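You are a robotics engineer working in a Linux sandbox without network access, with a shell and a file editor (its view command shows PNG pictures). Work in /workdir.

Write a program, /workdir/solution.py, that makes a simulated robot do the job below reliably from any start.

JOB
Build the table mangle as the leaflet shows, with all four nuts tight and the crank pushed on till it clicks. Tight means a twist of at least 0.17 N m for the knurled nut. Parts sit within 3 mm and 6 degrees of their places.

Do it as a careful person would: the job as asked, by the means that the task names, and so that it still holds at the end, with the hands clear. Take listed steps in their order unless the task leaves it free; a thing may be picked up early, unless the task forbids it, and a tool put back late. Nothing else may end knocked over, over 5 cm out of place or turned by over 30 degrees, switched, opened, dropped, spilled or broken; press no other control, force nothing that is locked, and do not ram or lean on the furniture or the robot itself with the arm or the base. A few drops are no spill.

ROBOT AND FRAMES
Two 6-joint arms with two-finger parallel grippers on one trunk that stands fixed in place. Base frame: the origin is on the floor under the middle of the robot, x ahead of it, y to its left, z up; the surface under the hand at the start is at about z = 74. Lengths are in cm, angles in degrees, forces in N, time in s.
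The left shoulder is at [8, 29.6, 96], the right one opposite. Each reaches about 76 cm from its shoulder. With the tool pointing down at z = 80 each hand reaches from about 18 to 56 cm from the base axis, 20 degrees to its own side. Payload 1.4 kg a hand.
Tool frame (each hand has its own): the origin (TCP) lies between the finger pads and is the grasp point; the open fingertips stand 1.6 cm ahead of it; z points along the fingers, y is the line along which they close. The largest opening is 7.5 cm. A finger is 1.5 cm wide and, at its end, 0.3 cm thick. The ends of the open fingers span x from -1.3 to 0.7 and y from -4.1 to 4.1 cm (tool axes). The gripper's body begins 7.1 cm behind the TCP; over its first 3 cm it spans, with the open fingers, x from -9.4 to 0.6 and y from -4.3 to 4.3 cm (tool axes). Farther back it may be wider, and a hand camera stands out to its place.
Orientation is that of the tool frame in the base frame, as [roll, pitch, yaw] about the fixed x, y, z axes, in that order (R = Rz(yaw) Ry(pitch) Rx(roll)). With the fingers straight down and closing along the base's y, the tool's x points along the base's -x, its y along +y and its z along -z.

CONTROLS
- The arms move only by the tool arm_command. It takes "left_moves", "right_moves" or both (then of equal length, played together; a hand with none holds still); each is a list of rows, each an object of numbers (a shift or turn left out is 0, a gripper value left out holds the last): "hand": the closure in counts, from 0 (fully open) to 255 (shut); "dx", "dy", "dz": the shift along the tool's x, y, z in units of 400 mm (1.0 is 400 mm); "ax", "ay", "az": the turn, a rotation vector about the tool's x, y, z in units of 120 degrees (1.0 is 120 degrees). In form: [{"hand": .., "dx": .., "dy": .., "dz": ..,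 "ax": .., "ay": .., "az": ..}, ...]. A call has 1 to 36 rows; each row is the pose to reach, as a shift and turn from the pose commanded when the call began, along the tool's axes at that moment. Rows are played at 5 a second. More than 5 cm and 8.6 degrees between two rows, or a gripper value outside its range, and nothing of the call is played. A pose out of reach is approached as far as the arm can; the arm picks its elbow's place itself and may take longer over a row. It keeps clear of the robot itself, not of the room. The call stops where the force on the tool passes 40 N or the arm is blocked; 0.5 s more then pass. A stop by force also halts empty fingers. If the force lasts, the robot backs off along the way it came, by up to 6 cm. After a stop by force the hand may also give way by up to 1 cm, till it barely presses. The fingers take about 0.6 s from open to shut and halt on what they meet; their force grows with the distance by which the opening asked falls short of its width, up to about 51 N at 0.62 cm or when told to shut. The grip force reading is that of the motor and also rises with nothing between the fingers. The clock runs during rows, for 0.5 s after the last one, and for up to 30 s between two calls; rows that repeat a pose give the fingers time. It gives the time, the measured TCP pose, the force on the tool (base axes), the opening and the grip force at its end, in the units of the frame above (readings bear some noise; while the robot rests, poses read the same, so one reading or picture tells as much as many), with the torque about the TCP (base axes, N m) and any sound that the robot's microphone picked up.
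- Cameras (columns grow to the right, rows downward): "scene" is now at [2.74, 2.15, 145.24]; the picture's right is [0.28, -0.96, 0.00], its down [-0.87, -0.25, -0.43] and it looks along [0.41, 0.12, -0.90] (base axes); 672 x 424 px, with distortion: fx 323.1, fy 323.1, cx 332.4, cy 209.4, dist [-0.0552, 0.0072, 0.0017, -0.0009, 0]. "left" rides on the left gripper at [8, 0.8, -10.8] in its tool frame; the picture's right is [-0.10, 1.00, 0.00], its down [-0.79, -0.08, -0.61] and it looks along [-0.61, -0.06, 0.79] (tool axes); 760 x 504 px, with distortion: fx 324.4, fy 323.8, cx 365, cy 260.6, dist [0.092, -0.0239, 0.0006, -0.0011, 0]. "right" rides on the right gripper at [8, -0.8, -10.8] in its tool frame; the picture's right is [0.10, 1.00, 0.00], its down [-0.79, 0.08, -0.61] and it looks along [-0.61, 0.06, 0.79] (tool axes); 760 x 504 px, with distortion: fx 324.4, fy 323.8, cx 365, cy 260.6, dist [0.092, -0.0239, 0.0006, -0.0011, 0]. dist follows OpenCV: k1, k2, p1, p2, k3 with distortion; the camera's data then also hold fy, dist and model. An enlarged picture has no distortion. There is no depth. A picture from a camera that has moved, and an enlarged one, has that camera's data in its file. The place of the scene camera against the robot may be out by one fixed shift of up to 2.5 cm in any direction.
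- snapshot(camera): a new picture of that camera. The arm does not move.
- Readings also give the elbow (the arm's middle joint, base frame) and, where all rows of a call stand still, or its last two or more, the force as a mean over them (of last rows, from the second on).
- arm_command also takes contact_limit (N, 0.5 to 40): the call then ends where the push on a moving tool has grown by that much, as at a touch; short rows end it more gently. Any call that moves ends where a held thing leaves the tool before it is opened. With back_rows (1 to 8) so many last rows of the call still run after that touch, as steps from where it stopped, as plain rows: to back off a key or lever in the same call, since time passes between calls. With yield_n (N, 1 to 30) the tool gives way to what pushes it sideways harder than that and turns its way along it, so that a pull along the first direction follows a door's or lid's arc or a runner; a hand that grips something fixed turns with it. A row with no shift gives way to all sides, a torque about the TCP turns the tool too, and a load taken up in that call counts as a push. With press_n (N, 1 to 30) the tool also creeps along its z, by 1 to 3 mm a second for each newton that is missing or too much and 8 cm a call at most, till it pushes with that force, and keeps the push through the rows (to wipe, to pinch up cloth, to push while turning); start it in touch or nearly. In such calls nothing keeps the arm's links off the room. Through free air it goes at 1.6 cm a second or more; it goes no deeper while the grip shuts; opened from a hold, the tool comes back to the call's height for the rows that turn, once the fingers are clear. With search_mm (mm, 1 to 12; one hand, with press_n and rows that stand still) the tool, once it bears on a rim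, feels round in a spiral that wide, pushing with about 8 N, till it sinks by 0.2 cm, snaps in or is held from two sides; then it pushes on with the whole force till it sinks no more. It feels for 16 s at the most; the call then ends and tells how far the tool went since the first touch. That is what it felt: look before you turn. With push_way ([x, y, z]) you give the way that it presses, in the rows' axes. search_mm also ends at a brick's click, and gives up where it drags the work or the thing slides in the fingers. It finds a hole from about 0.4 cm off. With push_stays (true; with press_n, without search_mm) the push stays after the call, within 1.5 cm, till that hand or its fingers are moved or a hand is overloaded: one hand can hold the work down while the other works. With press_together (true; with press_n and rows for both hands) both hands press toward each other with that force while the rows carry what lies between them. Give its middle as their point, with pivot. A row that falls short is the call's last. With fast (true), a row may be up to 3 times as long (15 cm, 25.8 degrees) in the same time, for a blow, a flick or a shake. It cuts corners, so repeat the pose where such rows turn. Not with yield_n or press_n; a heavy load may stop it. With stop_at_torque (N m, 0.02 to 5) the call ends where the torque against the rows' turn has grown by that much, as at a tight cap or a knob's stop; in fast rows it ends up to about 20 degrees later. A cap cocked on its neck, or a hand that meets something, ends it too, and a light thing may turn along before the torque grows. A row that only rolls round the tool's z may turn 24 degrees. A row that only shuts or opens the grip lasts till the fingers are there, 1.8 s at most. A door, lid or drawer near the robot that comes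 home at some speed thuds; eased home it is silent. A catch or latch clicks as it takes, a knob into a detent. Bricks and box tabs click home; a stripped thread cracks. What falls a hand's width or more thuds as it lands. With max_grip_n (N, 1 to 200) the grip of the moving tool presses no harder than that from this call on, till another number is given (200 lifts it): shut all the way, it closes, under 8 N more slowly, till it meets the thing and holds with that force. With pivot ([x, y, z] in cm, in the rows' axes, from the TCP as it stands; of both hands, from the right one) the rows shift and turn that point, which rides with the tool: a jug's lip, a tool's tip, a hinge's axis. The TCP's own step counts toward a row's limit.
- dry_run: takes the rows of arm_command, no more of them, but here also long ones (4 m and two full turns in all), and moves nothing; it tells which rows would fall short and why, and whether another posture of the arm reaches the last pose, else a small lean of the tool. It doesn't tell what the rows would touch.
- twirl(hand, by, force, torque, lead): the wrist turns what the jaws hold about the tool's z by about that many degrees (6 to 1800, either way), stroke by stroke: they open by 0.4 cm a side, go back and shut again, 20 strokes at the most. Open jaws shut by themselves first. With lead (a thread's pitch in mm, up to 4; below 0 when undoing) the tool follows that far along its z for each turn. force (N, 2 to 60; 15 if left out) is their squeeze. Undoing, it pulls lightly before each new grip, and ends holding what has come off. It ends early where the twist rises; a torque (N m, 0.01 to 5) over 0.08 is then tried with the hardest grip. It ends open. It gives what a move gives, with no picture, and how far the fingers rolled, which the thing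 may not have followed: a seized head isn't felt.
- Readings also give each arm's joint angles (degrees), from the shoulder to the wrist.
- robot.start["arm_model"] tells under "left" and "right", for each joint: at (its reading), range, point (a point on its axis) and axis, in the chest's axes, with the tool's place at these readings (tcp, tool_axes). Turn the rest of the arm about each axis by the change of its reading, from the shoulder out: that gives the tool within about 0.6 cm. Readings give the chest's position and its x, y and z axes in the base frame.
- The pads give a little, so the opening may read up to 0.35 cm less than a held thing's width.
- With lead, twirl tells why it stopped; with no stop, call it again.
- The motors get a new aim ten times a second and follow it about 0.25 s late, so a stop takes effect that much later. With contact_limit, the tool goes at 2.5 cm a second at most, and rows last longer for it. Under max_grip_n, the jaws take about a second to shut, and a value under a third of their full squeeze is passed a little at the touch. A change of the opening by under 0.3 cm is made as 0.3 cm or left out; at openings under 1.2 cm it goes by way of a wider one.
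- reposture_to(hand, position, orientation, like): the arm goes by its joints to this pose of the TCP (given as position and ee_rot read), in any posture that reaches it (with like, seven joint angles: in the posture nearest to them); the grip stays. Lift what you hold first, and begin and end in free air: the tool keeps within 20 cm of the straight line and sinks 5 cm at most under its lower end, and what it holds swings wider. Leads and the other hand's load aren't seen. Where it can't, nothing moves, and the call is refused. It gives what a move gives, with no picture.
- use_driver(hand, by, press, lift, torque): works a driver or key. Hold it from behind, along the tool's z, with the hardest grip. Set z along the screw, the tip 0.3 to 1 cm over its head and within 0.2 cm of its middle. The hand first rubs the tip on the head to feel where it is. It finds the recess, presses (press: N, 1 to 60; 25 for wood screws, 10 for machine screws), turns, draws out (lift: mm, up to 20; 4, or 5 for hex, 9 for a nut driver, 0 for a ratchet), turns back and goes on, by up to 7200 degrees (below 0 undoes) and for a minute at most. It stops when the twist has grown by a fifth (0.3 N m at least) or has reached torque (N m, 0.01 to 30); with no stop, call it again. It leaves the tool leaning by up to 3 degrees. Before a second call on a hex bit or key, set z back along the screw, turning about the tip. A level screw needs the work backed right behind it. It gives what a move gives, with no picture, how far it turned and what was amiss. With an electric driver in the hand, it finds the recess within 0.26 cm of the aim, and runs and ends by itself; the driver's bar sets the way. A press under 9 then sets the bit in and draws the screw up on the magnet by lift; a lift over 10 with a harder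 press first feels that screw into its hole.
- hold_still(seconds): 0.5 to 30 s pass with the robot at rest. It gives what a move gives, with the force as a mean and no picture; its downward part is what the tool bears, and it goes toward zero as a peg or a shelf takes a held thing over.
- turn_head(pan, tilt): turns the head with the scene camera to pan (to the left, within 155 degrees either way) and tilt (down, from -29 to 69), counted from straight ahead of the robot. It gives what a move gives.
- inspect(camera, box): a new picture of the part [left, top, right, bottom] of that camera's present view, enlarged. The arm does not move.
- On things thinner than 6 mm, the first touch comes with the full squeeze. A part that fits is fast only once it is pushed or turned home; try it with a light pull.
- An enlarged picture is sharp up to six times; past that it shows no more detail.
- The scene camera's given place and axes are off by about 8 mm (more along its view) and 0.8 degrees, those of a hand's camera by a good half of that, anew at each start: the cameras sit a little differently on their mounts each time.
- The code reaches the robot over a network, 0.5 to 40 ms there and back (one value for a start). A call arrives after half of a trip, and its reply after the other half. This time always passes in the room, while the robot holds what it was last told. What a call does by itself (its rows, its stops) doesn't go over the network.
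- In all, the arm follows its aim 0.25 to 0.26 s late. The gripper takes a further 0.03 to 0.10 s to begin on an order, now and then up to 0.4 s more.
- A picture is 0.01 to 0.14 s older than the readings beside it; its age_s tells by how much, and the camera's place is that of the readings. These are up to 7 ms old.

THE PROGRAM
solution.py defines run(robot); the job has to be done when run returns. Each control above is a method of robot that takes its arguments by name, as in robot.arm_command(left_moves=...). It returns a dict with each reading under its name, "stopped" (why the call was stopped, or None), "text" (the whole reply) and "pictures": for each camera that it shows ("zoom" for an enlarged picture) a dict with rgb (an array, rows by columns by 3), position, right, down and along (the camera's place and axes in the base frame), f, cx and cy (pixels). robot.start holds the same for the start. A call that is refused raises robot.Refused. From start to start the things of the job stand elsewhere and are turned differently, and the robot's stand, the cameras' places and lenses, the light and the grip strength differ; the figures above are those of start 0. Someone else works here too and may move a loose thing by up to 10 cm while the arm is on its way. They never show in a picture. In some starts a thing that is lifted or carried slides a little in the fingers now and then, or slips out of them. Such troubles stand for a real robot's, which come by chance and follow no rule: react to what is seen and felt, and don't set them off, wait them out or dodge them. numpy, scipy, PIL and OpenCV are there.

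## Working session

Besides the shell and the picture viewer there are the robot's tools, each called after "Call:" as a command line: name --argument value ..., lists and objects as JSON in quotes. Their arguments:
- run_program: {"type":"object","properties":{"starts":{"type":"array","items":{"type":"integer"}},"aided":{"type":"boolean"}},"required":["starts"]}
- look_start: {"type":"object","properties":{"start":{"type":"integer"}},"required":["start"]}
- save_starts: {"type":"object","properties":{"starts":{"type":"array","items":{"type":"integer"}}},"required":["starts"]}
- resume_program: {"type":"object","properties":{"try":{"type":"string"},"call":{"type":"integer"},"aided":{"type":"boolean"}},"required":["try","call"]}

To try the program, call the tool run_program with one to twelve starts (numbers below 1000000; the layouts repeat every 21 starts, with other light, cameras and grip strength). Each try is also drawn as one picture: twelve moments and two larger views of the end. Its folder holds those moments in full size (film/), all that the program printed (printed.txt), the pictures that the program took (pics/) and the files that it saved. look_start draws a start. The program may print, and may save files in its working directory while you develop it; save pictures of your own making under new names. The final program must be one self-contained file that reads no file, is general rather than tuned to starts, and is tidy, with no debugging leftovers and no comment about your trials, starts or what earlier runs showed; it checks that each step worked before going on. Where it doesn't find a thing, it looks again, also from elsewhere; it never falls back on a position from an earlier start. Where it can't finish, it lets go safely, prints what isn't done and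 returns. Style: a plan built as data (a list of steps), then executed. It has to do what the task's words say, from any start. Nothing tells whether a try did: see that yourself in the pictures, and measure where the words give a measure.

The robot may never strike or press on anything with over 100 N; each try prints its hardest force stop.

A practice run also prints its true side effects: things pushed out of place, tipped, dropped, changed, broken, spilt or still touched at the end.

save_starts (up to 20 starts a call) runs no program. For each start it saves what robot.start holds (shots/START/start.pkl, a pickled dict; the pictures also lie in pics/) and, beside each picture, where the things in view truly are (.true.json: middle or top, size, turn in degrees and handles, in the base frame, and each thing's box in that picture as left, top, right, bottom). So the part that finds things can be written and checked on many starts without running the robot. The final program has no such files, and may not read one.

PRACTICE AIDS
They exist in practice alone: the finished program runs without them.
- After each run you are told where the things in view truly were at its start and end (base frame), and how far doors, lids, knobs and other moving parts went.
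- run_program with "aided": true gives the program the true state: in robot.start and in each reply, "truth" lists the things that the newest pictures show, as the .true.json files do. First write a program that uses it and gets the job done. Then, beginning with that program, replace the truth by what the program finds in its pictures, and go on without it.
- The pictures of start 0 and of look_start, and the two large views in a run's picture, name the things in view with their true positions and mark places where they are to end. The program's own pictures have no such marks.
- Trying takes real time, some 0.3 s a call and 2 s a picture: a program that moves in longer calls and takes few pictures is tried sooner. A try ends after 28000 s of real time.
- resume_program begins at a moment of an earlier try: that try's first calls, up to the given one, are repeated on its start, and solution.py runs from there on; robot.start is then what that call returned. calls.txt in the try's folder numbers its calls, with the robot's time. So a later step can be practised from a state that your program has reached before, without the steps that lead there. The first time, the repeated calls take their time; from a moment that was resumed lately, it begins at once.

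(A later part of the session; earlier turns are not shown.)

```bash
cd /workdir/dev; sed -n 245,264p job.py; cat move.py
```

```text
        for arm in self.arms:
            T = poses[arm.joints(F @ poses)[1] > 6][:500]
            q, room = arm.joints(np.array([F @ shift(*-way * length) @ T for length in np.linspace(0.8, POKE_RUN_UP, 3)]))
            ok = (room.min(0) > 4) & arm.free(q, relief, 0, 0.3, shy=False).all(0)
            give = np.abs(arm.strain(F @ T[ok], F[:3, :3] @ way * 25)).max(-1, initial=0)
            cost = give / 5 + 0.2 * np.maximum(0, 6 + give - room[:, ok].min(0)) + 2 * (1 - T[ok, :3, 2] @ way)
            options += [(c, arm, U) for c, U in zip(cost, T[ok])]
        return min(options, key=lambda o: o[0], default=(np.inf, None, None))

    def poke(self, spot, way, most, depth=2.):
        """Presses on a spot of the assembly harder and harder, till something clicks or the fingertips have gone some depth."""
        cost, arm, T = self.poke_for(spot, way, self.relief())
        if arm is None:
            raise NoGrip('no hand gets to where it has to press')
        trace('poke', arm.side, cost, T[:3, 2], T[:3, 0], depth)  #DEV
        self.go(arm, self.frame.T @ shift(*-way * POKE_RUN_UP) @ T, 0.)
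        self.see_frame([arm.look()], 0.5)
        arm.reach(self.frame.T @ shift(*-way) @ T)
        direction, clicked, force, gone = self.frame.T[:3, :3] @ way, arm.clicked, 0., -1.
        arm.feel(self.frame.T @ T)
from shop import *
from functools import lru_cache, reduce

# ---------------------------------------------------------------- moving things over the table

GYRATION, FRAME_FRICTION, RUN_UP, DETOUR = 13., 24., 6., 45
FINGERTIP = np.array([0.25, 0, 1.47])
STRIDES = 2 * np.exp(1j * np.radians(np.arange(0, 360, 15)))
LANE, BERTH = Shape([box(-16.5, 16.5, -10.5, 10.5, 0, 8)]), Shape([box(-9, 9, -6.2, 6.2, 0, 8)])
FOOTPRINT = np.vstack([line_of(a, b, 1.6)[1:] for loop in [rounded(14.95, 7.43, 2)[::3]] for a, b in zip(loop, np.roll(loop, 1, 0))] +
                      [[(x, y) for x in (-13.3, -11.7, 11.7, 13.3) for y in (-9.4, 9.4)]]) @ (1, 1j)
HOLDS = np.array([x + 1j * y for x in (CHEEK, -CHEEK) for y in (2.4, -2.4, BOARD_PEG, -BOARD_PEG)])
HOLD_OF_GRIP = np.abs((FRAME.grips[:, :2, 3] @ (1, 1j))[:, None] - HOLDS).argmin(1)
CROSS = [(0, 0), (1, 0), (-1, 0), (0, 1), (0, -1)]
PLAYS = {RAIL: (0.06, 0.06, 0.04), BOARD: (0.06, 0.06, 0.04), DRIVE_ROLLER: (0.4, 0.06, 0.06), TOP_ROLLER: (0.4, 0.06, 0.06)}
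MOVABLE = {RAIL: 1.5, PAN: 2.5, BOARD: 3., CRANK: 4., WOOD: 1., BRASS: 1., SPRING: 1., NUT: 1.}


def dragged(middle, facing, hold, step):
    """The frame after a short drag by one of its points. Places and directions on the table are complex numbers."""
    lever = facing * hold
    turn = np.exp(1j * (step * lever.conj()).imag / (GYRATION ** 2 + np.abs(lever) ** 2))
    return middle + step + lever * (1 - turn), facing * turn


def drag_force(lever, step):
    """The force that makes the frame follow such a drag."""
    spin_rate = (step * lever.conj()).imag / (GYRATION ** 2 + np.abs(lever) ** 2)
    slide = step - 1j * spin_rate * lever
    return FRAME_FRICTION * slide / np.hypot(np.abs(slide), GYRATION * spin_rate)


def frame_pose(middle, facing):
    return on_table([middle.real, middle.imag, np.angle(facing, deg=True)])


def discomfort(middle, facing):
    """How badly a place of the frame suits the work of the left arm on it."""
    out = middle - foot('left')[:2] @ (1, 1j)
    studs = np.abs(out[..., None] + facing[..., None] * HOLDS[[0, 1, 4, 5]])
    skew = np.abs((facing * out.conj()).real) / np.abs(out)
    return ((np.maximum(0, studs - 40) / 6) ** 2 + (np.maximum(0, 26 - studs) / 3) ** 2).sum(-1) + (np.maximum(0, np.abs(out) - 37) / 3) ** 2 + (skew / 0.45) ** 2


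def suits_crank(middle, facing):
    """Whether the crank's end of the frame points where the left arm can work on it."""
    angle = np.angle(facing / (middle - foot('left')[:2] @ (1, 1j)), deg=True)
    return (np.abs(angle + 100) < 20) | (np.abs(angle - 130) < 25)


@lru_cache(None)
def frame_grip_table(side):
    """For each hold, distance and heading of the frame, the grips that an arm can take, as bits."""
    distance, angle = np.meshgrid(np.arange(90.), np.radians(np.arange(0, 360, 5)), indexing='ij')
    F = np.tile(np.eye(4), distance.shape + (1, 1))
    F[..., :3, :3], F[..., 0, 3], F[..., 1:3, 3] = spin(2, angle), foot(side)[0] + distance, (foot(side)[1], TABLE)
    table = np.zeros((len(HOLDS),) + distance.shape, np.int64)
    for g, hold in enumerate(HOLD_OF_GRIP):
        table[hold] |= (solve_joints(side, F @ FRAME.grips[g])[1] > 9) << np.sum(HOLD_OF_GRIP[:g] == hold)
    return table


def frame_grips_at(middle, facing, hold):
    """The grips, as bits, that the arms can take on a hold of the frame."""
    bits = 0
    for side in SIDES:
        out = middle - foot(side)[:2] @ (1, 1j)
        angle = np.round(np.angle(facing / out, deg=True) / 5).astype(int) % 72
        bits = bits << 30 | frame_grip_table(side)[hold, np.minimum(89, np.round(np.abs(out)).astype(int)), angle]
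    return bits


def fingertip_poses(points, directions, rng):
    """Tool poses with the shut fingertips at some points and along some directions, rolled at random."""
    z = unit(directions)
    x = unit(np.cross(z, rng.normal(size=z.shape)))
    T = np.tile(np.eye(4), (len(z), 1, 1))
    T[:, :3, :3] = np.stack([x, np.cross(z, x), z], -1)
    T[:, :3, 3] = points - T[:, :3, :3] @ FINGERTIP
    return T


class Drag:
    """A straight pull on a hold of the frame, with the places that the frame passes."""

    def __init__(self, middle, facing, hold, way, count):
        self.hold, self.way, self.step, self.places = hold, way, STRIDES[way], [(middle, facing)]
        for _ in range(count):
            self.places.append(dragged(*self.places[-1], HOLDS[hold], self.step))
        self.poses = np.array([frame_pose(*place) for place in self.places])


class Mover(Shop):
    """Drags the frame, and whatever else is out of reach, to where the hands can work."""

    def side_view(self, *things):
        """Pictures (one or none) of the frame and some things from the scene camera, its pose fitted to the frame."""
        frame = self.frame
        view = self.scene_view(np.vstack([apply(t.T, t.shape.corners) for t in (frame, *things)]), 1.5, 0.)
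        score, known = 0., self.frame_in_scene
        if np.less(gap(known, frame.T), (1.5, 3)).all():
            score, T, _ = best_fit([view], frame.shape, [known], stiffness(0.5, 0.6), 0.1, self.cover(frame), fine=0.05)
        if score < 0.45:
            starts = [on_table(level(frame.T)) @ shift(a, b) for a in (-0.7, 0, 0.7) for b in (-0.7, 0, 0.7)]
            score, T, _ = best_fit([view], frame.shape, starts, stiffness(0.8, 1.), 0.3, self.cover(frame), 3, 0.05)
        trace('side', score, untwist(inv(frame.T) @ T) * UNITS)  #DEV
        if score < 0.3:
            return []
        self.frame_in_scene, view.T = T, frame.T @ inv(T) @ view.T
        return [view]

    def see_frame(self, views, spread, side=(), arm=None, without=None):
        """Brings the frame's pose up to date as a hand's camera sees it. Returns how well the pictures bear it out.

        The large parts on the frame count as well, and so do the arm's fingers and their load, which a side view shows."""
        frame, bundle, centre = self.frame, Bundle(), shift(*self.frame.shape.centre)
        hold = stiffness((spread, spread, 0.1 + spread / 3), (0.2 + spread, 0.2 + spread, 0.2 + 2 * spread), centre)
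        anchor = shift(*frame.centre[:2], TABLE) @ turn_z(level(frame.T)[2]) if spread > 0.2 else frame.T
        body = bundle.add(0, anchor, hold, frame.shape, self.cover(frame))
        bundle.places[body] = frame.T
        for thing in self.things:
            if thing.place is not None and thing.kind in PLAYS and thing is not without:
                bundle.add(body, thing.place, stiffness(PLAYS[thing.kind], 0.25), thing.shape, self.cover(thing))
        for view in views:
            bundle.carry(view, 0)
        for view in side:
            bundle.carry(view, bundle.add(body, np.eye(4), stiffness(0.15, 0.3, centre)))
        if arm:
            things = [(t.shape, t.T, 0.05) for t in self.things if t in self.assembly or t is arm.held]
            fingers_body = bundle.add(0, views[0].tool, stiffness(0.08, 0.3), hand(arm.opening)[0], things, side)
            if arm.held:
                slide = 0.06 if arm.held.kind is SPRING else 0.25
                held = bundle.add(fingers_body, between_pads(arm.in_hand, arm.grip), self.hold_of(arm, slide, 20 * slide), arm.held.shape, self.cover(arm.held))
                bundle.places[held] = arm.in_hand
        bundle.watch(160)
        first, sights, fits = bundle.places, bundle.sights, []
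        for reach in (spread, 3 * spread):
            bundle.sights = sights
            for start in [anchor @ shift(a * reach, b * reach) for a, b in CROSS] if reach > 0.2 else [frame.T]:
                bundle.arrange(first[:body] + [start] + first[body + 1:])
                bundle.fit(np.geomspace(max(0.2, 1.5 * reach), 0.12, 3))
                fits.append((bundle.merit(0.04), bundle.places))
            bundle.arrange(max(fits, key=lambda f: f[0])[1])
            bundle.watch(500)
            bundle.fit((0.1, 0.07))
            T, of_frame = bundle.pose(body), [body in (k, tie[0]) for k, tie in enumerate(bundle.ties)]
            score = bundle.share(0.04, [s for s in bundle.sights if of_frame[s[0]] == (s[2] in views)])
            if score > 0.45:
                break
        trace('frame', score, untwist(inv(frame.T) @ T) * UNITS, 'merits', np.array([f[0] for f in fits]), view=views[0], items=[(s[1], bundle.pose(s[0])) for s in bundle.sights if s[2] is views[0]])  #DEV
        for view in side: trace('sided', view=view, items=[(s[1], bundle.pose(s[0])) for s in bundle.sights if s[2] is view])  #DEV
        if score > 0.25:
            self.set_frame(T)
            if arm and arm.held:
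                arm.held.T = bundle.pose(held)
                arm.in_hand = inv(views[0].tool) @ arm.held.T
        return score

    def chart(self, things, margin):
        """For each cell of the table, as bits, which of some things lie within a margin; the last bit is for all else."""
        cells = np.stack(np.meshgrid(*map(np.arange, CELLS), indexing='ij'), -1) * CELL + CORNER
        fixed = [(t.shape, t.T) for t in self.things if t not in things + self.assembly]
        chart = ((Relief(fixed).under(cells, margin) > TABLE + 0.1) | (inset(self.outline, cells) < margin - 1)) << len(things)
        for bit, thing in enumerate(things):
            heights = np.zeros(CELLS, np.float32)
            stamp(heights, thing.shape, thing.T)
            chart |= (cv2.dilate(heights, disc(margin / CELL)) > 0) << bit
        return chart

    def frame_ways(self, banned, fixed, thrift):
        """The best series of drags for the frame, and the things that lie in its way.

        Some first drags are banned, some things are fixed, and a gain of less than thrift is not worth a drag."""
        things = [t for t in self.of_kind(*MOVABLE) if t not in fixed + self.assembly]
        prices, hard, soft = [MOVABLE[t.kind] for t in things], self.chart(things, 0.3), self.chart(things, 1.4)
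        rollers = [t for t in self.of_kind(*ROLLERS) if t.place is None]
        berths = Relief([(BERTH, on_table(level(t.T))) for t in rollers]).heights > TABLE + 1

        def met(chart, middle, facing):
            points = (middle + facing * point for point in FOOTPRINT)
            return reduce(np.bitwise_or, (chart[cell_of(np.stack([p.real, p.imag], -1))] for p in points))

        def price(bits):
            return sum(p * (bits >> bit & 1) for bit, p in enumerate(prices))

        def drawback(middle, facing):
            return discomfort(middle, facing) + (6 * met(berths, middle, facing) if rollers else 20 * ~suits_crank(middle, facing))

        middle, facing = (self.frame.T[:2, [3, 0]].T @ (1, 1j))[:, None]
        hold = np.arange(len(HOLDS))[:, None]
        best, close = (drawback(middle, facing)[0] - thrift, [], 0), met(soft, middle, facing) & ~(1 << len(things))
        costs, struck, ways = np.zeros(1), np.zeros(1, int), [[]]
        for depth in range(6):
            m, f, cost, bits = (a[:, None, None] + np.zeros((len(HOLDS), len(STRIDES)), a.dtype) for a in (middle, facing, costs, struck))
            grips, layers = frame_grips_at(m, f, hold), []
            cost += np.where(np.abs(HOLDS.imag) > 5, 0.5, 0.6 if rollers else np.inf)[:, None]
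            for k in banned * (depth == 0):
                cost[0][k] = np.inf
            for _ in range(11):
                m, f = dragged(m, f, HOLDS[hold], STRIDES)
                grips = grips & frame_grips_at(m, f, hold)
                pushing = np.maximum(0, -(STRIDES / (f * HOLDS[hold].real)).real * CHEEK / 2)
                live = np.nonzero((grips > 0) & np.isfinite(cost))
                touched, near = met(hard, m[live], f[live]), met(soft, m[live], f[live])
                bits, cost, before = bits.copy(), np.full(cost.shape, np.inf), cost[live]
                bits[live] |= touched | near & ~close
                cost[live] = np.where(touched >> len(things), np.inf, before + 0.04 + 0.15 * pushing[live] + 0.6 * (near >> len(things)) + 0.2 * (near & close > 0))
                layers.append((m, f, cost, bits))
            m, f, cost, bits = map(np.array, zip(*layers))
            live = np.nonzero(np.isfinite(cost))
            m, f, cost, bits = m[live], f[live], cost[live], bits[live]
            total = cost + price(bits) + drawback(m, f)
            cells = np.c_[m.real / 3, m.imag / 3, np.angle(f) * 6].round()[np.argsort(total)]
            chosen = np.argsort(total)[np.sort(np.unique(cells, axis=0, return_index=True)[1])[:300]]
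            if not len(chosen):
                break
            ways = [ways[b] + [(middle[b], facing[b], h, d, n + 1)] for n, b, h, d in np.transpose(live)[chosen]]
            middle, facing, costs, struck = m[chosen], f[chosen], cost[chosen], bits[chosen]
            best = min(best, (total[chosen[0]], ways[0], struck[0]), key=lambda b: b[0])
        trace('ways', best[0], len(best[1]))  #DEV
        return [Drag(*drag) for drag in best[1]], [t for bit, t in enumerate(things) if best[2] >> bit & 1]

    def grip_for(self, drag):
        """The arm and the number of the grip that suit a drag best, or None."""
        options, around, loaded, whole = [], self.relief(*self.assembly), self.relief(self.frame), self.relief()
        for arm in self.arms:
            for g in np.nonzero(HOLD_OF_GRIP == drag.hold)[0]:
                tools, opening = drag.poses @ FRAME.grips[g], FRAME.widths[g] + FRAME.spare
                q, room = arm.joints(np.concatenate([tools[[0, -1]] @ shift(z=-RUN_UP), tools]))
                if room.min() > 3 and not arm.shuns(tools[0]) and arm.free(q[0], whole, opening, shy=False):
                    if arm.free(q, around, opening, 0.4, shy=False).all() and arm.free(q[2], loaded, opening, shy=False):
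                        options.append((FRAME.costs[g] + 0.3 * max(0, 15 - room.min()), arm, g))
        return min(options, key=lambda o: o[0])[1:] if options else None

    def drag_frame(self, drag, arm, g):
        """Grips the frame and pulls it along."""
        frame, grip, width = self.frame, FRAME.grips[g], FRAME.widths[g]
        arm.shunned.append(frame.T @ grip)
        self.go(arm, frame.T @ grip @ shift(z=-RUN_UP), width + FRAME.spare)
        self.follow_frame(arm, 0.8)
        arm.reach(frame.T @ grip @ shift(z=-3))
        self.follow_frame(arm, 0.2)
        arrived = arm.feel(frame.T @ grip)
        if arrived:
            arm.close()
        trace('frame grip', arm.side, g, arm['width'], untwist(inv(frame.T @ grip) @ arm.T) * UNITS, np.array(arm['wrist_force']))  #DEV
        if arrived and abs(arm['width'] + 0.1 - width) < 0.5:
            arm.shunned.pop()
            start, held, share, lift = frame.T @ inv(drag.poses[0]), inv(frame.T) @ arm.T, 0.85, 2.
            for (_, facing), T in zip(drag.places, start @ drag.poses):
                force = share * drag_force(facing * HOLDS[drag.hold], drag.step)
                stopped = arm.push(T @ held, np.array([force.real, force.imag, lift]))
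                lift = np.clip(lift + 0.4 * arm['wrist_force'][2], 0, 9)
                trace('drag', force.real, force.imag, np.array(arm['wrist_force']), np.array(arm['torque']), arm['width'], (arm.T - T @ held)[:3, 3], rvec(arm.T @ inv(T @ held)) * 57.3, *frame_truth(self, T))  #DEV
                share = np.clip(share + 0.06 * ((T @ held - arm.T)[:2, 3] @ (1, 1j) / drag.step).real, 0.5, 1.2)
                if stopped or gap(arm.T, T @ held)[0] > 3 or arm['width'] < width - 0.7:
                    break
            for _ in range(2):
                arm.push(arm.T, 0 * UP)
            self.set_frame(on_table(level(arm.T @ inv(held))))
        else:
            arm.commanded = arm.measured
        arm.open(width + FRAME.spare)
        arm.withdraw(arm.aim @ shift(z=-RUN_UP))
        arm.settle()
        self.follow_frame(arm, 1.5)
        trace('dragged', level(frame.T) - level(drag.poses[-1]), *frame_truth(self, frame.T))  #DEV

    def follow_frame(self, arm, spread):
        if self.see_frame([arm.look()], spread) < 0.3:
            raise Astray('the frame is not where it was')
        self.set_frame(on_table(level(self.frame.T)) if spread > 1 else self.frame.T)

    def detours(self, thing, around):
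        """For the shifts of a thing on a grid of centimetres, the length of the way on to where it lies free and handy."""
        slides = table_grid(1., (-DETOUR, -DETOUR), (DETOUR + 1, DETOUR + 1)) - (0, 0, TABLE)
        moved = slides[:, :, None] + apply(thing.T, thing.kind.skin[::1 + len(thing.kind.skin) // 100])
        passable, roomy = ((around.under(moved, margin) < moved[..., 2] + 0.3).all(-1) for margin in (0.4, 2.5))
        distance = np.min([np.linalg.norm((slides + thing.centre - foot(side))[..., :2], axis=-1) for side in SIDES], 0)
        lengths = np.where(roomy & (inset(self.outline, moved).min(-1) > 2), 6 * np.maximum(0, np.abs(distance - 37) - 5), 300.)
        for _ in range(2 * DETOUR):
            lengths = np.where(passable, np.minimum(lengths, cv2.erode(lengths, disc(1)) + 1), 300.)
        return lengths

    def nudge_ways(self, thing):
        """Free straight slides of a thing, those first after which it is best to be gripped."""
        around, points, ways = self.relief(thing), apply(thing.T, thing.kind.skin), []
        detours = self.detours(thing, around)
        for direction in section(circle(1, n=24), 2, 0):
            for length in range(1, 15):
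                moved = points + length * direction
                if (around.under(moved, min(1.2, 0.2 * length)) > moved[:, 2] + 0.3).any() or inset(self.outline, moved).min() < min(0, length - 6):
                    break
                if length in (4, 8, 14):
                    cost = self.taking_cost(thing, shift(*length * direction) @ thing.T, around)
                    detour = detours[tuple(np.round(DETOUR + length * direction[:2]).astype(int))]
                    ways.append((cost + min(detour, 20) / 4 if np.isfinite(cost) else 14 + detour / 4, length * direction))
        return [way for _, way in sorted(ways, key=lambda w: w[0])]

    def hook_for(self, thing, slide, n=60000):
        """The cost, the arm and the tool's pose with which the shut fingertips best slide a thing some way."""
        u, options, direction = self.rng.uniform, [], unit(slide)
        alone, around, whole = Relief([(thing.shape, thing.T)]), self.relief(thing), self.relief()
        across, rim = np.cross(UP, direction), apply(thing.T, thing.kind.skin)
        tips = rim[self.rng.integers(len(rim), size=n)] - direction * u(0.5, 4.5, (n, 1))
        tips[:, 2] = around.under(tips, 0.6) + u(0.35, 1.4, n)
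        tips = tips[tips[:, 2] > alone.under(tips, 0.4)]
        for arm in self.arms:
            n, outward = len(tips), np.radians(heading(thing.centre - foot(arm.side)))
            lean = np.radians(u(0, 68, n))
            swing = outward + u(-1, 1, n) * np.interp(lean, (0.4, 0.9), (np.pi, 0.4))
            T = fingertip_poses(tips, np.c_[np.sin(lean) * np.cos(swing), np.sin(lean) * np.sin(swing), -np.cos(lean)], self.rng)
            T = T[arm.joints(T)[1] > 2][:2500]
            q, room = arm.joints(np.array([T, raised(T, 3), *(shift(*slide * share) @ T for share in (0.5, 1.2))]))
            ok = np.nonzero(room.min(0) > 1.8)[0]
            ok = ok[arm.free(q[0, ok], whole, 0, 0.15, shy=False)]
            ok = ok[arm.free(q[2:, ok], around, 0, 0.1, shy=False).all(0)]
            points = apply(shift(*2 * direction) @ T[ok], hand(0)[1])
            bite = (alone.under(points, 0.1) - points[..., 2]).clip(0) * (hand(0)[1][:, 2] > -2)
            offset = np.abs(((points - rim.mean(0)) @ across * bite).sum(1)) / (bite.sum(1) + 1e-9)
            cost = (5 * offset / thing.shape.radius + 0.5 / (bite.max(1, initial=0) + 1e-9) + 2 * (1 + T[ok, 2, 2]) +
                    0.1 * np.maximum(0, 10 - room[:, ok].min(0)))
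            options += [(c, arm, U) for c, U in zip(cost, T[ok]) if c < 8]
        return min(options, key=lambda o: o[0], default=(np.inf, None, None))

    def nudge(self, thing):
        """Slides a thing that cannot be gripped to a better place with the shut fingertips."""
        options = []
        for rank, slide in enumerate(self.nudge_ways(thing)):
            cost, arm, T = self.hook_for(thing, slide)
            options += [(cost + 0.2 * rank, arm, T, slide)] if arm else []
            if len(options) == 4:
                break
        if not options:
            return self.make_room(thing)
        cost, arm, T, slide = min(options, key=lambda o: o[0])
        trace('nudge', thing.kind.name, cost, arm.side, slide, T[:3, 3] - thing.centre, T[:3, 2])  #DEV
        hook = inv(thing.T) @ T
        self.go(arm, raised(T, 3), 0.)
        self.confirm(arm, thing)
        T = pose(T, apply(thing.T, hook[:3, 3]))
        T = next(U for U in (shift(*unit(slide) * k) @ T for k in np.arange(0, 3, 0.1)) if arm.joints(raised(U, 2))[1] > 1)
        arm.sag = np.zeros(6)
        arm.reach(raised(T, 1.5))
        if arm.feel(T):
            arm.feel(shift(*slide * 1.15) @ raised(T, 0.1 - min(0.7, apply(T, FINGERTIP)[2] - self.ground(T[:3, 3])[2] - 0.35)), limit=25.)
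        trace('nudged', (arm.T - T)[:3, 3], np.array(arm['wrist_force']))  #DEV
        thing.T = shift(*(arm.T - T)[:2, 3] * 0.85) @ thing.T
        arm.withdraw(raised(arm.T, 5))
        self.lose(thing, arm)

    def make_room(self, thing):
        """Sets aside a loose thing that keeps the hands from another. If there is none, the other is looked for afresh."""
        for other in self.of_kind(*MOVABLE):
            if other is not thing and other.place is None and np.linalg.norm(other.centre - thing.centre) < 25:
                if np.isfinite(self.taking_cost(thing, thing.T, self.relief(thing, other)) + self.taking_cost(other, other.T, self.relief(other))):
                    return self.clear_away(other, [(BERTH, on_table(level(thing.T)) @ turn) for turn in (STRAIGHT, ACROSS)])
        self.lose(thing)
        raise NoGrip(f'the {thing.kind.name} is out of reach')

    def taking_cost(self, thing, T, relief):
        """What the best grip on a thing would cost if it lay at some pose."""
        station = Station(thing.kind, T, self.arms, relief)
        for k in range(len(self.arms)):
            station.check(k)
        return station.taking().min()

    def fetch(self, things, goals):
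        """Like bring, but a thing that no hand can take is nudged."""
        try:
            return self.bring(things, goals)
        except NoGrip:
            stuck = [t for t in things if t in self.things and not np.isfinite(self.taking_cost(t, t.T, self.relief(t)))]
            if stuck:
                self.nudge(stuck[self.rng.integers(len(stuck))])
            raise

    def clear_away(self, thing, keep_off):
        """Sets a thing down somewhere off some shapes."""
        relief = self.relief(thing)
        stops = [Station(thing.kind, T, self.arms, relief, cost=c) for c, T in self.free_poses(thing, keep_off)]
        if not stops:
            raise NoGrip(f'there is no room to set the {thing.kind.name} aside')
        arm, _, T = self.fetch([thing], stops)
        self.put(arm, T)

    def place_frame(self):
        """Clears the way and drags the frame till it stands where the arms can work on it."""
        banned, fixed, count, thrift = [], [], len(self.things), 0.3
        for _ in range(40):
            if len(self.things) < count:
                self.take_stock(PARTS)
            count = len(self.things)
            drags, things = self.frame_ways(banned, fixed, thrift)
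            trace('way', [(int(d.hold), int(np.angle(d.step, deg=True)), 2 * len(d.poses) - 2) for d in drags], [t.kind.name for t in things])  #DEV
            if not drags:
                return
            drag, choice = drags[0], self.grip_for(drags[0])
            if things:
                thing = min(things, key=lambda t: t.shape.radius)
                try:
                    self.clear_away(thing, [(LANE, T) for drag in drags for T in drag.poses[::-2]])
                except NoGrip:
                    fixed.append(thing)
            elif choice:
                self.drag_frame(drag, *choice)
                banned, thrift = [], thrift + 0.15
            else:
                banned.append((drag.hold, drag.way if sum(hold == drag.hold for hold, _ in banned) < 2 else slice(None)))
```

```bash
cd /workdir/dev; cat parts.py find.py
```

```text
from kin import *
from functools import lru_cache, reduce

# ---------------------------------------------------------------- the parts

TABLE = 74.
CHEEK, STUD, BOARD_PEG = 12.5, 2.9, 7.
BASE_TOP, SLOT_FLOOR, BRACKET_TOP, POST_TOP, SPACER_TOP, STUD_TOP = 1.4, 5.6, 8.39, 16.25, 19.31, 21.4
HALF_TURN = [np.eye(4), turn_z(180)]


def frame_shape():
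    solids = [prism(rounded(14.95, 7.43, 2), 2, 0.4, BASE_TOP, 'base')]
    for sx in (1, -1):
        x = sx * CHEEK
        solids.append(prism([(-6.16, BASE_TOP), (6.16, BASE_TOP), (4, SLOT_FLOOR), (-4, SLOT_FLOOR)], 0, x - 0.97, x + 0.97))
        for sy in (1, -1):
            post = [(0.9, SLOT_FLOOR), (4, SLOT_FLOOR), (4, 15.84), (3.7, POST_TOP), (1.12, POST_TOP), (0.9, 15.86)]
            bracket = [(4, 3.67), (9.38, 7.78), (9.38, BRACKET_TOP), (4, BRACKET_TOP)]
            solids.append(prism(np.array(post) * (sy, 1), 0, x - 0.97, x + 0.97))
            solids.append(prism(np.array(bracket) * (sy, 1), 0, x - 0.78, x + 0.78))
            solids += rod(2, (x, sy * STUD), 0.65, POST_TOP, SPACER_TOP, 'spacer')
            solids += rod(2, (x, sy * STUD), 0.29, SPACER_TOP, STUD_TOP, 'stud', (0, 0.1))
            solids += rod(2, (x, sy * BOARD_PEG), 0.37, BRACKET_TOP, 9.89, 'peg', (0, 0.14))
    return Shape(solids, spacing=0.2)


def bearing_solids(back, face):
    """Block with two flanges and a round seat in one face."""
    r, depth = 0.83, 0.37
    ys = np.linspace(-1, 1, 7) * math.sqrt(r * r - (r - depth) ** 2)
    zs = np.r_[face, face - np.sign(face - back) * (np.sqrt(r * r - ys ** 2) - r + depth), face]
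    solids = []
    for x0, x1, half in ((-1.07, 1.07, 0.79), (1.07, 1.47, 1.33), (-1.47, -1.07, 1.33)):
        y = np.r_[-half, ys, half]
        solids += [prism([(y[i], back), (y[i + 1], back), (y[i + 1], zs[i + 1]), (y[i], zs[i])], 0, x0, x1)
                   for i in range(8)]
    return solids


def roller_shape(long_end):
    solids = rod(0, (0, 0), 2.5, -10.8, 10.8, 'body', (0.2, 0.2)) + rod(0, (0, 0), 0.8, -10.8, -14.4, 'shaft', (0, 0.12))
    if long_end:
        solids += rod(0, (0, 0), 0.8, 10.8, 15.1, 'shaft') + rod(0, (0, 0), 0.6, 15.1, 17.2, 'shaft', (0, 0.12))
    else:
        solids += rod(0, (0, 0), 0.8, 10.8, 14.4, 'shaft', (0, 0.12))
    return Shape(solids, [ring(circle(1.7), 0, s * 10.8) for s in (1, -1)], spacing=0.2)


def rail_shape():
    x = np.linspace(-11.4, 11.4, 17)
    arch = np.r_[np.c_[x, 3.8 - 2.93 * (x / 11.4) ** 2], [(11.4, 0), (-11.4, 0)]]
    solids = [box(s * 11.4, s * 13.8, -4.1, 4.1, 0, 0.76, 'plate') for s in (1, -1)] + [prism(arch, 1, -0.72, 0.72)]
    holes = [ring(circle(0.36, (a * CHEEK, b * STUD)), 2, 0.76) for a in (1, -1) for b in (1, -1)]
    return Shape(solids, holes, spacing=0.15)


def pan_shape():
    wall = Solid(section(rounded(9.8, 2.55, 0.75), 2, 0), section(rounded(10, 2.75, 0.75), 2, 2))
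    return Shape([wall], [ring(rounded(9.8, 2.55, 0.55), 2, 2)], spacing=0.15, doubt=0.2)


def nut_shape():
    solids = rod(2, (0, 0), 0.71, 0, 0.55) + rod(2, (0, 0), 1.17, 0.55, 1.6, bevel=(0.05, 0.1))
    return Shape(solids, [ring(circle(0.33), 2, z) for z in (0, 1.6)], spacing=0.06)


def board_shape():
    holes = [ring(circle(0.44, (s * CHEEK, 0)), 2, 1.2) for s in (1, -1)]
    return Shape([box(-13.8, 13.8, -2.4, 2.4, 0, 1.2)], holes, spacing=0.15)


def crank_shape():
    arm = [(0.79, -1), (0.79, -6.08), (0, -6.63), (-0.79, -6.08), (-0.79, -1)]
    handle = [(2.9, 0.75), (3.4, 1.12), (5., 1.05), (7.7, 1.27), (8.85, 1.27), (9.45, 0.75)]
    solids = rod(0, (0, 0), 1.28, 0, 2.92, bevel=(0.06, 0.06)) + [prism(arm, 0, 2.25, 2.89)]
    solids += [cone(0, (0, -5.7), r0, r1, x0, x1, 'handle') for (x0, r0), (x1, r1) in zip(handle, handle[1:])]
    return Shape(solids, [ring(circle(0.74), 0, 0), ring(circle(1.28), 0, 2.12)], spacing=0.1)


def pinches(centres, closing, width, leans, depths=(0.65,), cost=0.):
    """Grips as (tool pose in the part's frame, width, cost). closing turns the tool about the centre."""
    return [(shift(*centre) @ closing @ tool(0, lean) @ shift(0.05, 0, -depth), width, cost + 0.3 * i + 0.4 * j)
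            for i, centre in enumerate(centres) for lean in leans for j, depth in enumerate(depths)]


@lru_cache(None)
def finger_skin(opening):
    return skin([s for s in fingers(opening) if s.tag == 'finger'], 0.6)


def set_down(shape, T):
    """A pose shifted so that the shape stands on the level plane with its middle over the origin."""
    return shift(*-apply(T, shape.centre)[:2], -apply(T, shape.corners)[:, 2].min()) @ T


class Kind:
    """A sort of thing: its shape and paint, the turns that leave it unchanged, its grips and how it can lie."""

    def __init__(self, name, count, shape, paint, turns, grips=(), ups=((0, 0, 1),), spare=1.6):
        self.name, self.count, self.shape, self.paint, self.turns = name, count, shape, paint, np.array(turns)
        grips = [g for g in grips if shape.distance(apply(g[0], finger_skin(g[1] + 0.4))).min() > 0]
        self.grips, self.widths, self.costs = (np.array([g[k] for g in grips]) for k in range(3))
        self.spare, self.small = spare, shape.radius < 4
        self.skin = skin(shape.solids, 0.9)
        self.rests = [set_down(shape, pose(Rotation.align_vectors([(0, 0, 1)], [up])[0].as_matrix())) for up in unit(ups)]
        self.stands = [T for T in self.rests if np.abs(T[2, :3]).max() > 0.99]

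    def turned_over(self, T):
        return T @ shift(z=self.shape.hi[2]) @ turn_x(180)

    def nearest(self, T, other):
        """Of the poses that look the same as T, the one that is turned least from another."""
        T = min(T @ self.turns, key=lambda U: gap(U, other)[1])
        axis = np.abs(unit(rvec(self.turns[1]))) if len(self.turns) > 2 else np.zeros(3)
        return T @ pose(rot(axis * rvec(inv(T) @ other)))

    def yaws(self, rest, step):
        """Headings that all give a different look in one way of lying."""
        same = sum(abs((rest @ T @ inv(rest))[2, 2] - 1) < 1e-6 for T in self.turns)
        return np.linspace(0, 360 / same, math.ceil(360 / same / step), endpoint=False) if same < 8 else [0.]


ANY_LEAN, SOME_LEAN = range(-165, 181, 15), range(-30, 46, 5)
ABOUT_X, ABOUT_Z = [turn_x(a) for a in range(0, 360, 15)], [turn_z(a) for a in range(0, 360, 15)]
ALONG = [(x, 0) for x in (0, 2, -2, 4, -4)]
STRAIGHT, ACROSS = np.eye(4), turn_z(90)
BLOCK_UPS = [(0, 0, 1), (0, 1, 0), (1, 0, 0)]
WOOD_HEIGHT = 2.2

FRAME = Kind('frame', 1, frame_shape(), 'red', HALF_TURN,
             [(T @ grip, width, cost) for T in HALF_TURN for s in (1, -1) for grip, width, cost in
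              pinches([(s * CHEEK, -BOARD_PEG, 7.1)], ACROSS, 1.6, (43, 50, 57), (0.3,)) +
              pinches([(s * CHEEK, BOARD_PEG, 7.1)], ACROSS, 1.6, (-30, -45), (0.3,)) +
              pinches([(s * CHEEK, -2.6, 12)], ACROSS, 2., (50, 60, 70), (0.2,), 1.) +
              pinches([(s * CHEEK, 2.6, 12)], ACROSS, 2., (-30, -45), (0.2,), 1.) +
              pinches([(-CHEEK, s * 2.45, 12.2)], STRAIGHT, 3.1, (62,), (-0.4,), 1.5) +
              pinches([(-CHEEK, s * 2.45, 14.)], STRAIGHT, 3.1, (40,), (0.,), 2.) +
              pinches([(CHEEK, s * 2.45, 12)], STRAIGHT, 3.1, (-35, -45), (0.,), 1.5)], spare=1.1)
PAN = Kind('drip pan', 1, pan_shape(), 'white', HALF_TURN,
           [g for lean in SOME_LEAN for g in pinches([(x + lean / 5.7, 0, 1.2) for x in (-0.2, 0.7, 0.05, 0.45, -0.5, 1.)], STRAIGHT, 5.4, [lean])],
           spare=1.8)
WOOD = Kind('wooden bearing', 2, Shape(bearing_solids(0, WOOD_HEIGHT), spacing=0.07), 'brown', HALF_TURN,
            pinches([(0, 0, 1.3), (0, 0, 1.65), (0, 0, 0.9)], ACROSS, 3., ANY_LEAN, (0.65, 1.)) +
            pinches([(1.1, 0, 1.1), (-1.1, 0, 1.1)], STRAIGHT, 2.8, ANY_LEAN, (0.65, 1.), 1.), BLOCK_UPS)
BRASS = Kind('brass bearing', 2, Shape(bearing_solids(3.03, 0.05) + rod(2, (0, 0), 0.46, 3.03, 4.23, bevel=(0, 0.12)), spacing=0.07),
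             'brass', HALF_TURN, pinches([(0, 0, 2.), (0, 0, 2.4), (0, 0, 1.5)], ACROSS, 3., ANY_LEAN, (0.65, 1.)) +
             pinches([(1.1, 0, 1.6), (-1.1, 0, 1.6)], STRAIGHT, 2.8, ANY_LEAN, (0.65, 1.), 1.), BLOCK_UPS)
DRIVE_ROLLER = Kind('drive roller', 1, roller_shape(True), 'black', ABOUT_X,
                    [g for flip in HALF_TURN for g in pinches([(x, 0, 0) for x in (0.3, 1.8, -1.2)], flip, 5., SOME_LEAN, (0.,))])
TOP_ROLLER = Kind('top roller', 1, roller_shape(False), 'cream', ABOUT_X + [turn_z(180) @ T for T in ABOUT_X],
                  pinches([(x, 0, 0) for x in (0, 1.5, -1.5)], STRAIGHT, 5., SOME_LEAN, (0.,)))
SPRING = Kind('spring', 2, Shape(rod(2, (0, 0), 0.88, 0, 2.6, bevel=(0.07, 0.07)), [ring(circle(0.61), 2, z) for z in (0, 2.6)],
                                 spacing=0.06, doubt=0.25),
              'steel', ABOUT_Z + [shift(z=2.6) @ turn_x(180) @ T for T in ABOUT_Z],
              [g for lean in (*range(-90, 91, 15), 23, 50) for g in
               pinches([(0, 0, 1.7), (0, 0, 1.3)], STRAIGHT, 1.8, [lean], (0.5, 0.9), min(3, ((lean - 38) / 12) ** 2))],
              [(0, 0, 1), (1, 0, 0)])
RAIL = Kind('top rail', 1, rail_shape(), 'red', HALF_TURN,
            pinches([(x, y, 2.7) for x, y in ALONG], STRAIGHT, 1.45, SOME_LEAN))
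NUT = Kind('knurled nut', 4, nut_shape(), 'brass', ABOUT_Z, pinches([(0, 0, 1.1)], STRAIGHT, 2.35, (*ANY_LEAN, 8, 22, 48.5), (0.6, 0.85)),
           [(0, 0, 1), (0.47, 0, 0.88), (1, 0, 0), (0, 0, -1)])
BOARD = Kind('feed board', 2, board_shape(), 'pine', HALF_TURN,
             pinches([(x, y, 0.75) for x, y in ALONG], STRAIGHT, 4.8, SOME_LEAN, (0.95, 1.25)))
CRANK = Kind('crank', 1, crank_shape(), 'black', [np.eye(4)],
             [g for a in (90, -90) for flip in HALF_TURN for g in
              pinches([(x, 0, -5.7) for x in (6.2, 5, 8)], turn_x(a) @ flip, 2.3, SOME_LEAN, (0.6,))], [(0, 1, 0), (0, -1, 0)])
SHAFT_END = Shape(rod(0, (0, 0), 0.8, -13.6, -14.47, bevel=(0, 0.12)), spacing=0.05)
ROLLERS = (DRIVE_ROLLER, TOP_ROLLER)
PARTS = [FRAME, RAIL, DRIVE_ROLLER, TOP_ROLLER, BOARD, PAN, CRANK, BRASS, NUT, WOOD, SPRING]

PEG_BOARD = Kind('peg board', 1, Shape([box(-13, 13, -4.9, 4.9, 0, 0.9)]), 'oak', HALF_TURN)
CRADLE = Kind('cradle', 1, Shape([box(-6.4, 6.4, -7.7, 7.7, 0, 0.9), box(-5.8, 5.8, -7, 7, 0.9, 1.2, drawn=False)]),
              'brown', HALF_TURN)
LEAFLET = Kind('leaflet', 1, Shape([prism([(0, 0), (15, 26.1), (15.1, 26.1), (20, 0)], 1, -21, 21)], spacing=0.5),
               'cream', [np.eye(4)])
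FIXTURES = [LEAFLET, PEG_BOARD, CRADLE]


class Thing:
    """A thing in the room. A fitted part has a place in the frame's coordinates and moves with it."""

    def __init__(self, kind, T, score=0.):
        self.kind, self.shape, self.T, self.score, self.place = kind, kind.shape, T, score, None

    @property
    def centre(self):
        return apply(self.T, self.shape.centre)
from see import *

# ---------------------------------------------------------------- what is where

TABLE_MIDDLE = table_grid(1, (30, -20), (62, 65)).reshape(-1, 3)
ON_CRADLE = 0.9
FRAME_SIDES = Shape(FRAME.shape.solids[1:], spacing=5.)


class Stock:
    """The things that have been found, and the table that they lie on."""

    def __init__(self):
        self.things, self.outline, self.dropped = [], None, False
        self.grid = table_grid(1.)
        self.seen = np.zeros(self.grid.shape[:2], bool)

    def of_kind(self, *kinds):
        return [t for t in self.things if t.kind in kinds]

    def missing(self, kinds=PARTS):
        return [kind for kind in kinds if len(self.of_kind(kind)) < kind.count]

    @property
    def frame(self):
        return self.of_kind(FRAME)[0]

    @property
    def assembly(self):
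        return [self.frame] + [t for t in self.things if t.place is not None]

    def set_frame(self, T):
        self.frame.T = T
        for thing in self.things:
            if thing.place is not None:
                thing.T = T @ thing.place

    def carry(self, T):
        """Moves the whole map."""
        for thing in self.things:
            thing.T = T @ thing.T
        self.outline = apply(T, section(self.outline, 2, TABLE))[:, :2]

    def in_frame(self, thing):
        """Whether a loose thing has come to lie in or on the frame."""
        return (np.abs(apply(inv(self.frame.T), thing.centre)[:2]) < (15, 7.5)).all() or thing.centre[2] > TABLE + 5

    def cover(self, thing):
        """The things that may hide parts of a thing."""
        return [(t.shape, t.T, 0.05) for t in self.things
                if t is not thing and np.linalg.norm(t.centre - thing.centre) < t.shape.radius + thing.shape.radius + 12]

    def ground(self, points):
        """Points set down on the table, or on the flat things that lie there."""
        out = np.array(points, float)
        out[..., 2] = TABLE
        for thing in self.of_kind(PEG_BOARD, BOARD, CRADLE, FRAME):
            if thing.place is None:
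                corners = thing.shape.solids[0].corners
                over = (np.abs(apply(inv(thing.T), out)[..., :2]) < corners.max(0)[:2]).all(-1)
                out[..., 2] = np.where(over, np.maximum(out[..., 2], thing.T[2, 3] + corners[:, 2].max()), out[..., 2])
        return out

    def screen(self, scan, *without):
        """Hides the known things in a scan, but for the flat ones that others may lie on."""
        for thing in self.things:
            flat = thing.kind in (BOARD, PEG_BOARD) and thing.place is None or thing.kind is PAN and self.dropped
            if thing not in without and not flat and not (thing.kind is CRADLE and self.missing(ROLLERS)):
                shape = FRAME_SIDES if thing.kind is FRAME and self.dropped else thing.shape
                scan.hide(shape, thing.T, 0.25 * scan.scale(thing.centre))

    def find_large(self, scan, kind, height=0.1):
        """Adds the missing things of one kind that a scan shows."""
        step = 1.4 if kind is LEAFLET else 0.7
        spots = table_grid(step).reshape(-1, 3)
        spots = spots[(inset(self.outline, spots) > -3) & (self.ground(spots)[:, 2] < TABLE + 1.3)]
        uv = scan.view.project(spots + (0, 0, 1 if kind is FRAME else kind.shape.centre[2]))
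        reach = 3 * scan.scale(scan.view.on_plane(scan.view.size / 2, TABLE)) if kind in (CRANK, RAIL) else 3
        painted = cv2.morphologyEx((scan.paint(kind.paint) & ~scan.hidden).astype(np.uint8), cv2.MORPH_OPEN, disc(2.5))
        spots = spots[(lookup(cv2.dilate(painted, np.ones((int(2 * reach),) * 2)), uv) > 0) & scan.view.inside(uv, -100)]
        if kind in ROLLERS:
            spots = spots + (0, 0, ON_CRADLE)
        found = scan.best(kind, spots, 0.7 * step, 7 + kind.count, height=height) if len(spots) else []
        trace('large', kind.name, *[t.score for t in found[:4]])  #DEV
        for thing in found:
            apart = all(np.linalg.norm(thing.centre - t.centre) > 4 for t in self.things if t.kind is not CRADLE)
            if kind in self.missing([kind]) and thing.score > 0.3 and apart:
                self.things.append(thing)
                if kind not in (BOARD, PEG_BOARD):
                    scan.hide(thing.shape, thing.T, 0.25 * scan.scale(thing.centre))
        rollers = [t.T for t in self.of_kind(*ROLLERS) if t.place is None]
        if len(rollers) == 2 and gap(*rollers)[0] < 12 and self.missing([CRADLE]):
            middle = np.mean(rollers, 0)[:3, 3]
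            self.things.append(Thing(CRADLE, on_table([middle[0], middle[1], heading(rollers[0][:, 0])])))
            scan.hide(CRADLE.shape, self.things[-1].T, 0.8 * scan.scale(middle))

    def sunk(self, thing):
        """How deep a thing reaches into the table or the flat things on it."""
        points = apply(thing.T, thing.shape.points[::7])
        flats = [t for t in self.of_kind(PEG_BOARD, BOARD) if t.place is None]
        return max([TABLE - points[:, 2].min()] + [-t.shape.distance(apply(inv(t.T), points)).min() for t in flats])

    def identify(self, scan, paint, point, spread, count=3):
        """The small part of some paint that fits best near a point: lying level, or else tipped on an edge."""
        steps = np.arange(-spread, spread + 0.01, 0.2)
        spots = self.ground(point + np.array([(a, b, 0) for a in steps for b in steps]))
        around = section(circle(1.8 + spread / 2), 2, 0)
        uphill = (self.ground(point + around)[:, 2] - TABLE) @ around
        found = []
        for kind in [kind for kind in PARTS if kind.small and kind.paint == paint]:
            for height in np.unique(spots[:, 2].round(1)):
                found += [(t.score, t) for t in scan.best(kind, spots[spots[:, 2].round(1) == height], 0.2, count, height=0.01, tilt=0.3)]
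            if np.linalg.norm(uphill) > 0.5 and kind is not SPRING and max(found, default=(0,), key=lambda f: f[0])[0] < 0.72:
                for angle in (14, 30):
                    tip = pose(rot(unit(np.cross(uphill, (0, 0, 1))) * math.radians(angle)))
                    found += [(t.score - 0.06, t) for t in scan.best(kind, spots * (1, 1, 0) + (0, 0, TABLE), 0.2, count, tip, 0.1, 10)]
        return max(found, key=lambda f: f[0] - 0.15 * (self.sunk(f[1]) > 0.35), default=(0, None))[1]

    def find_small(self, scan, enlarge=None):
        """Adds the missing small parts that a scan shows; enlarge gives a closer scan of a place."""
        found = []
        for paint in sorted({kind.paint for kind in self.missing() if kind.small}):
            for point in scan.blobs(paint):
                thing = self.identify(scan, paint, point, 1.)
                if thing and thing.score > 0.15 and enlarge:
                    thing = self.identify(enlarge(thing.centre), paint, thing.centre, 0.6, 3)
                found += [thing] if thing else []
        found.sort(key=lambda t: -t.score)
        trace('small', *['%s %.2f' % (t.kind.name[:3], t.score) for t in found])  #DEV
        for thing in found:
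            apart = all(np.linalg.norm(thing.centre - t.centre) > 1.7 for t in self.things if t.kind.small)
            if self.missing([thing.kind]) and thing.score > 0.3 and apart:
                self.things.append(thing)
```

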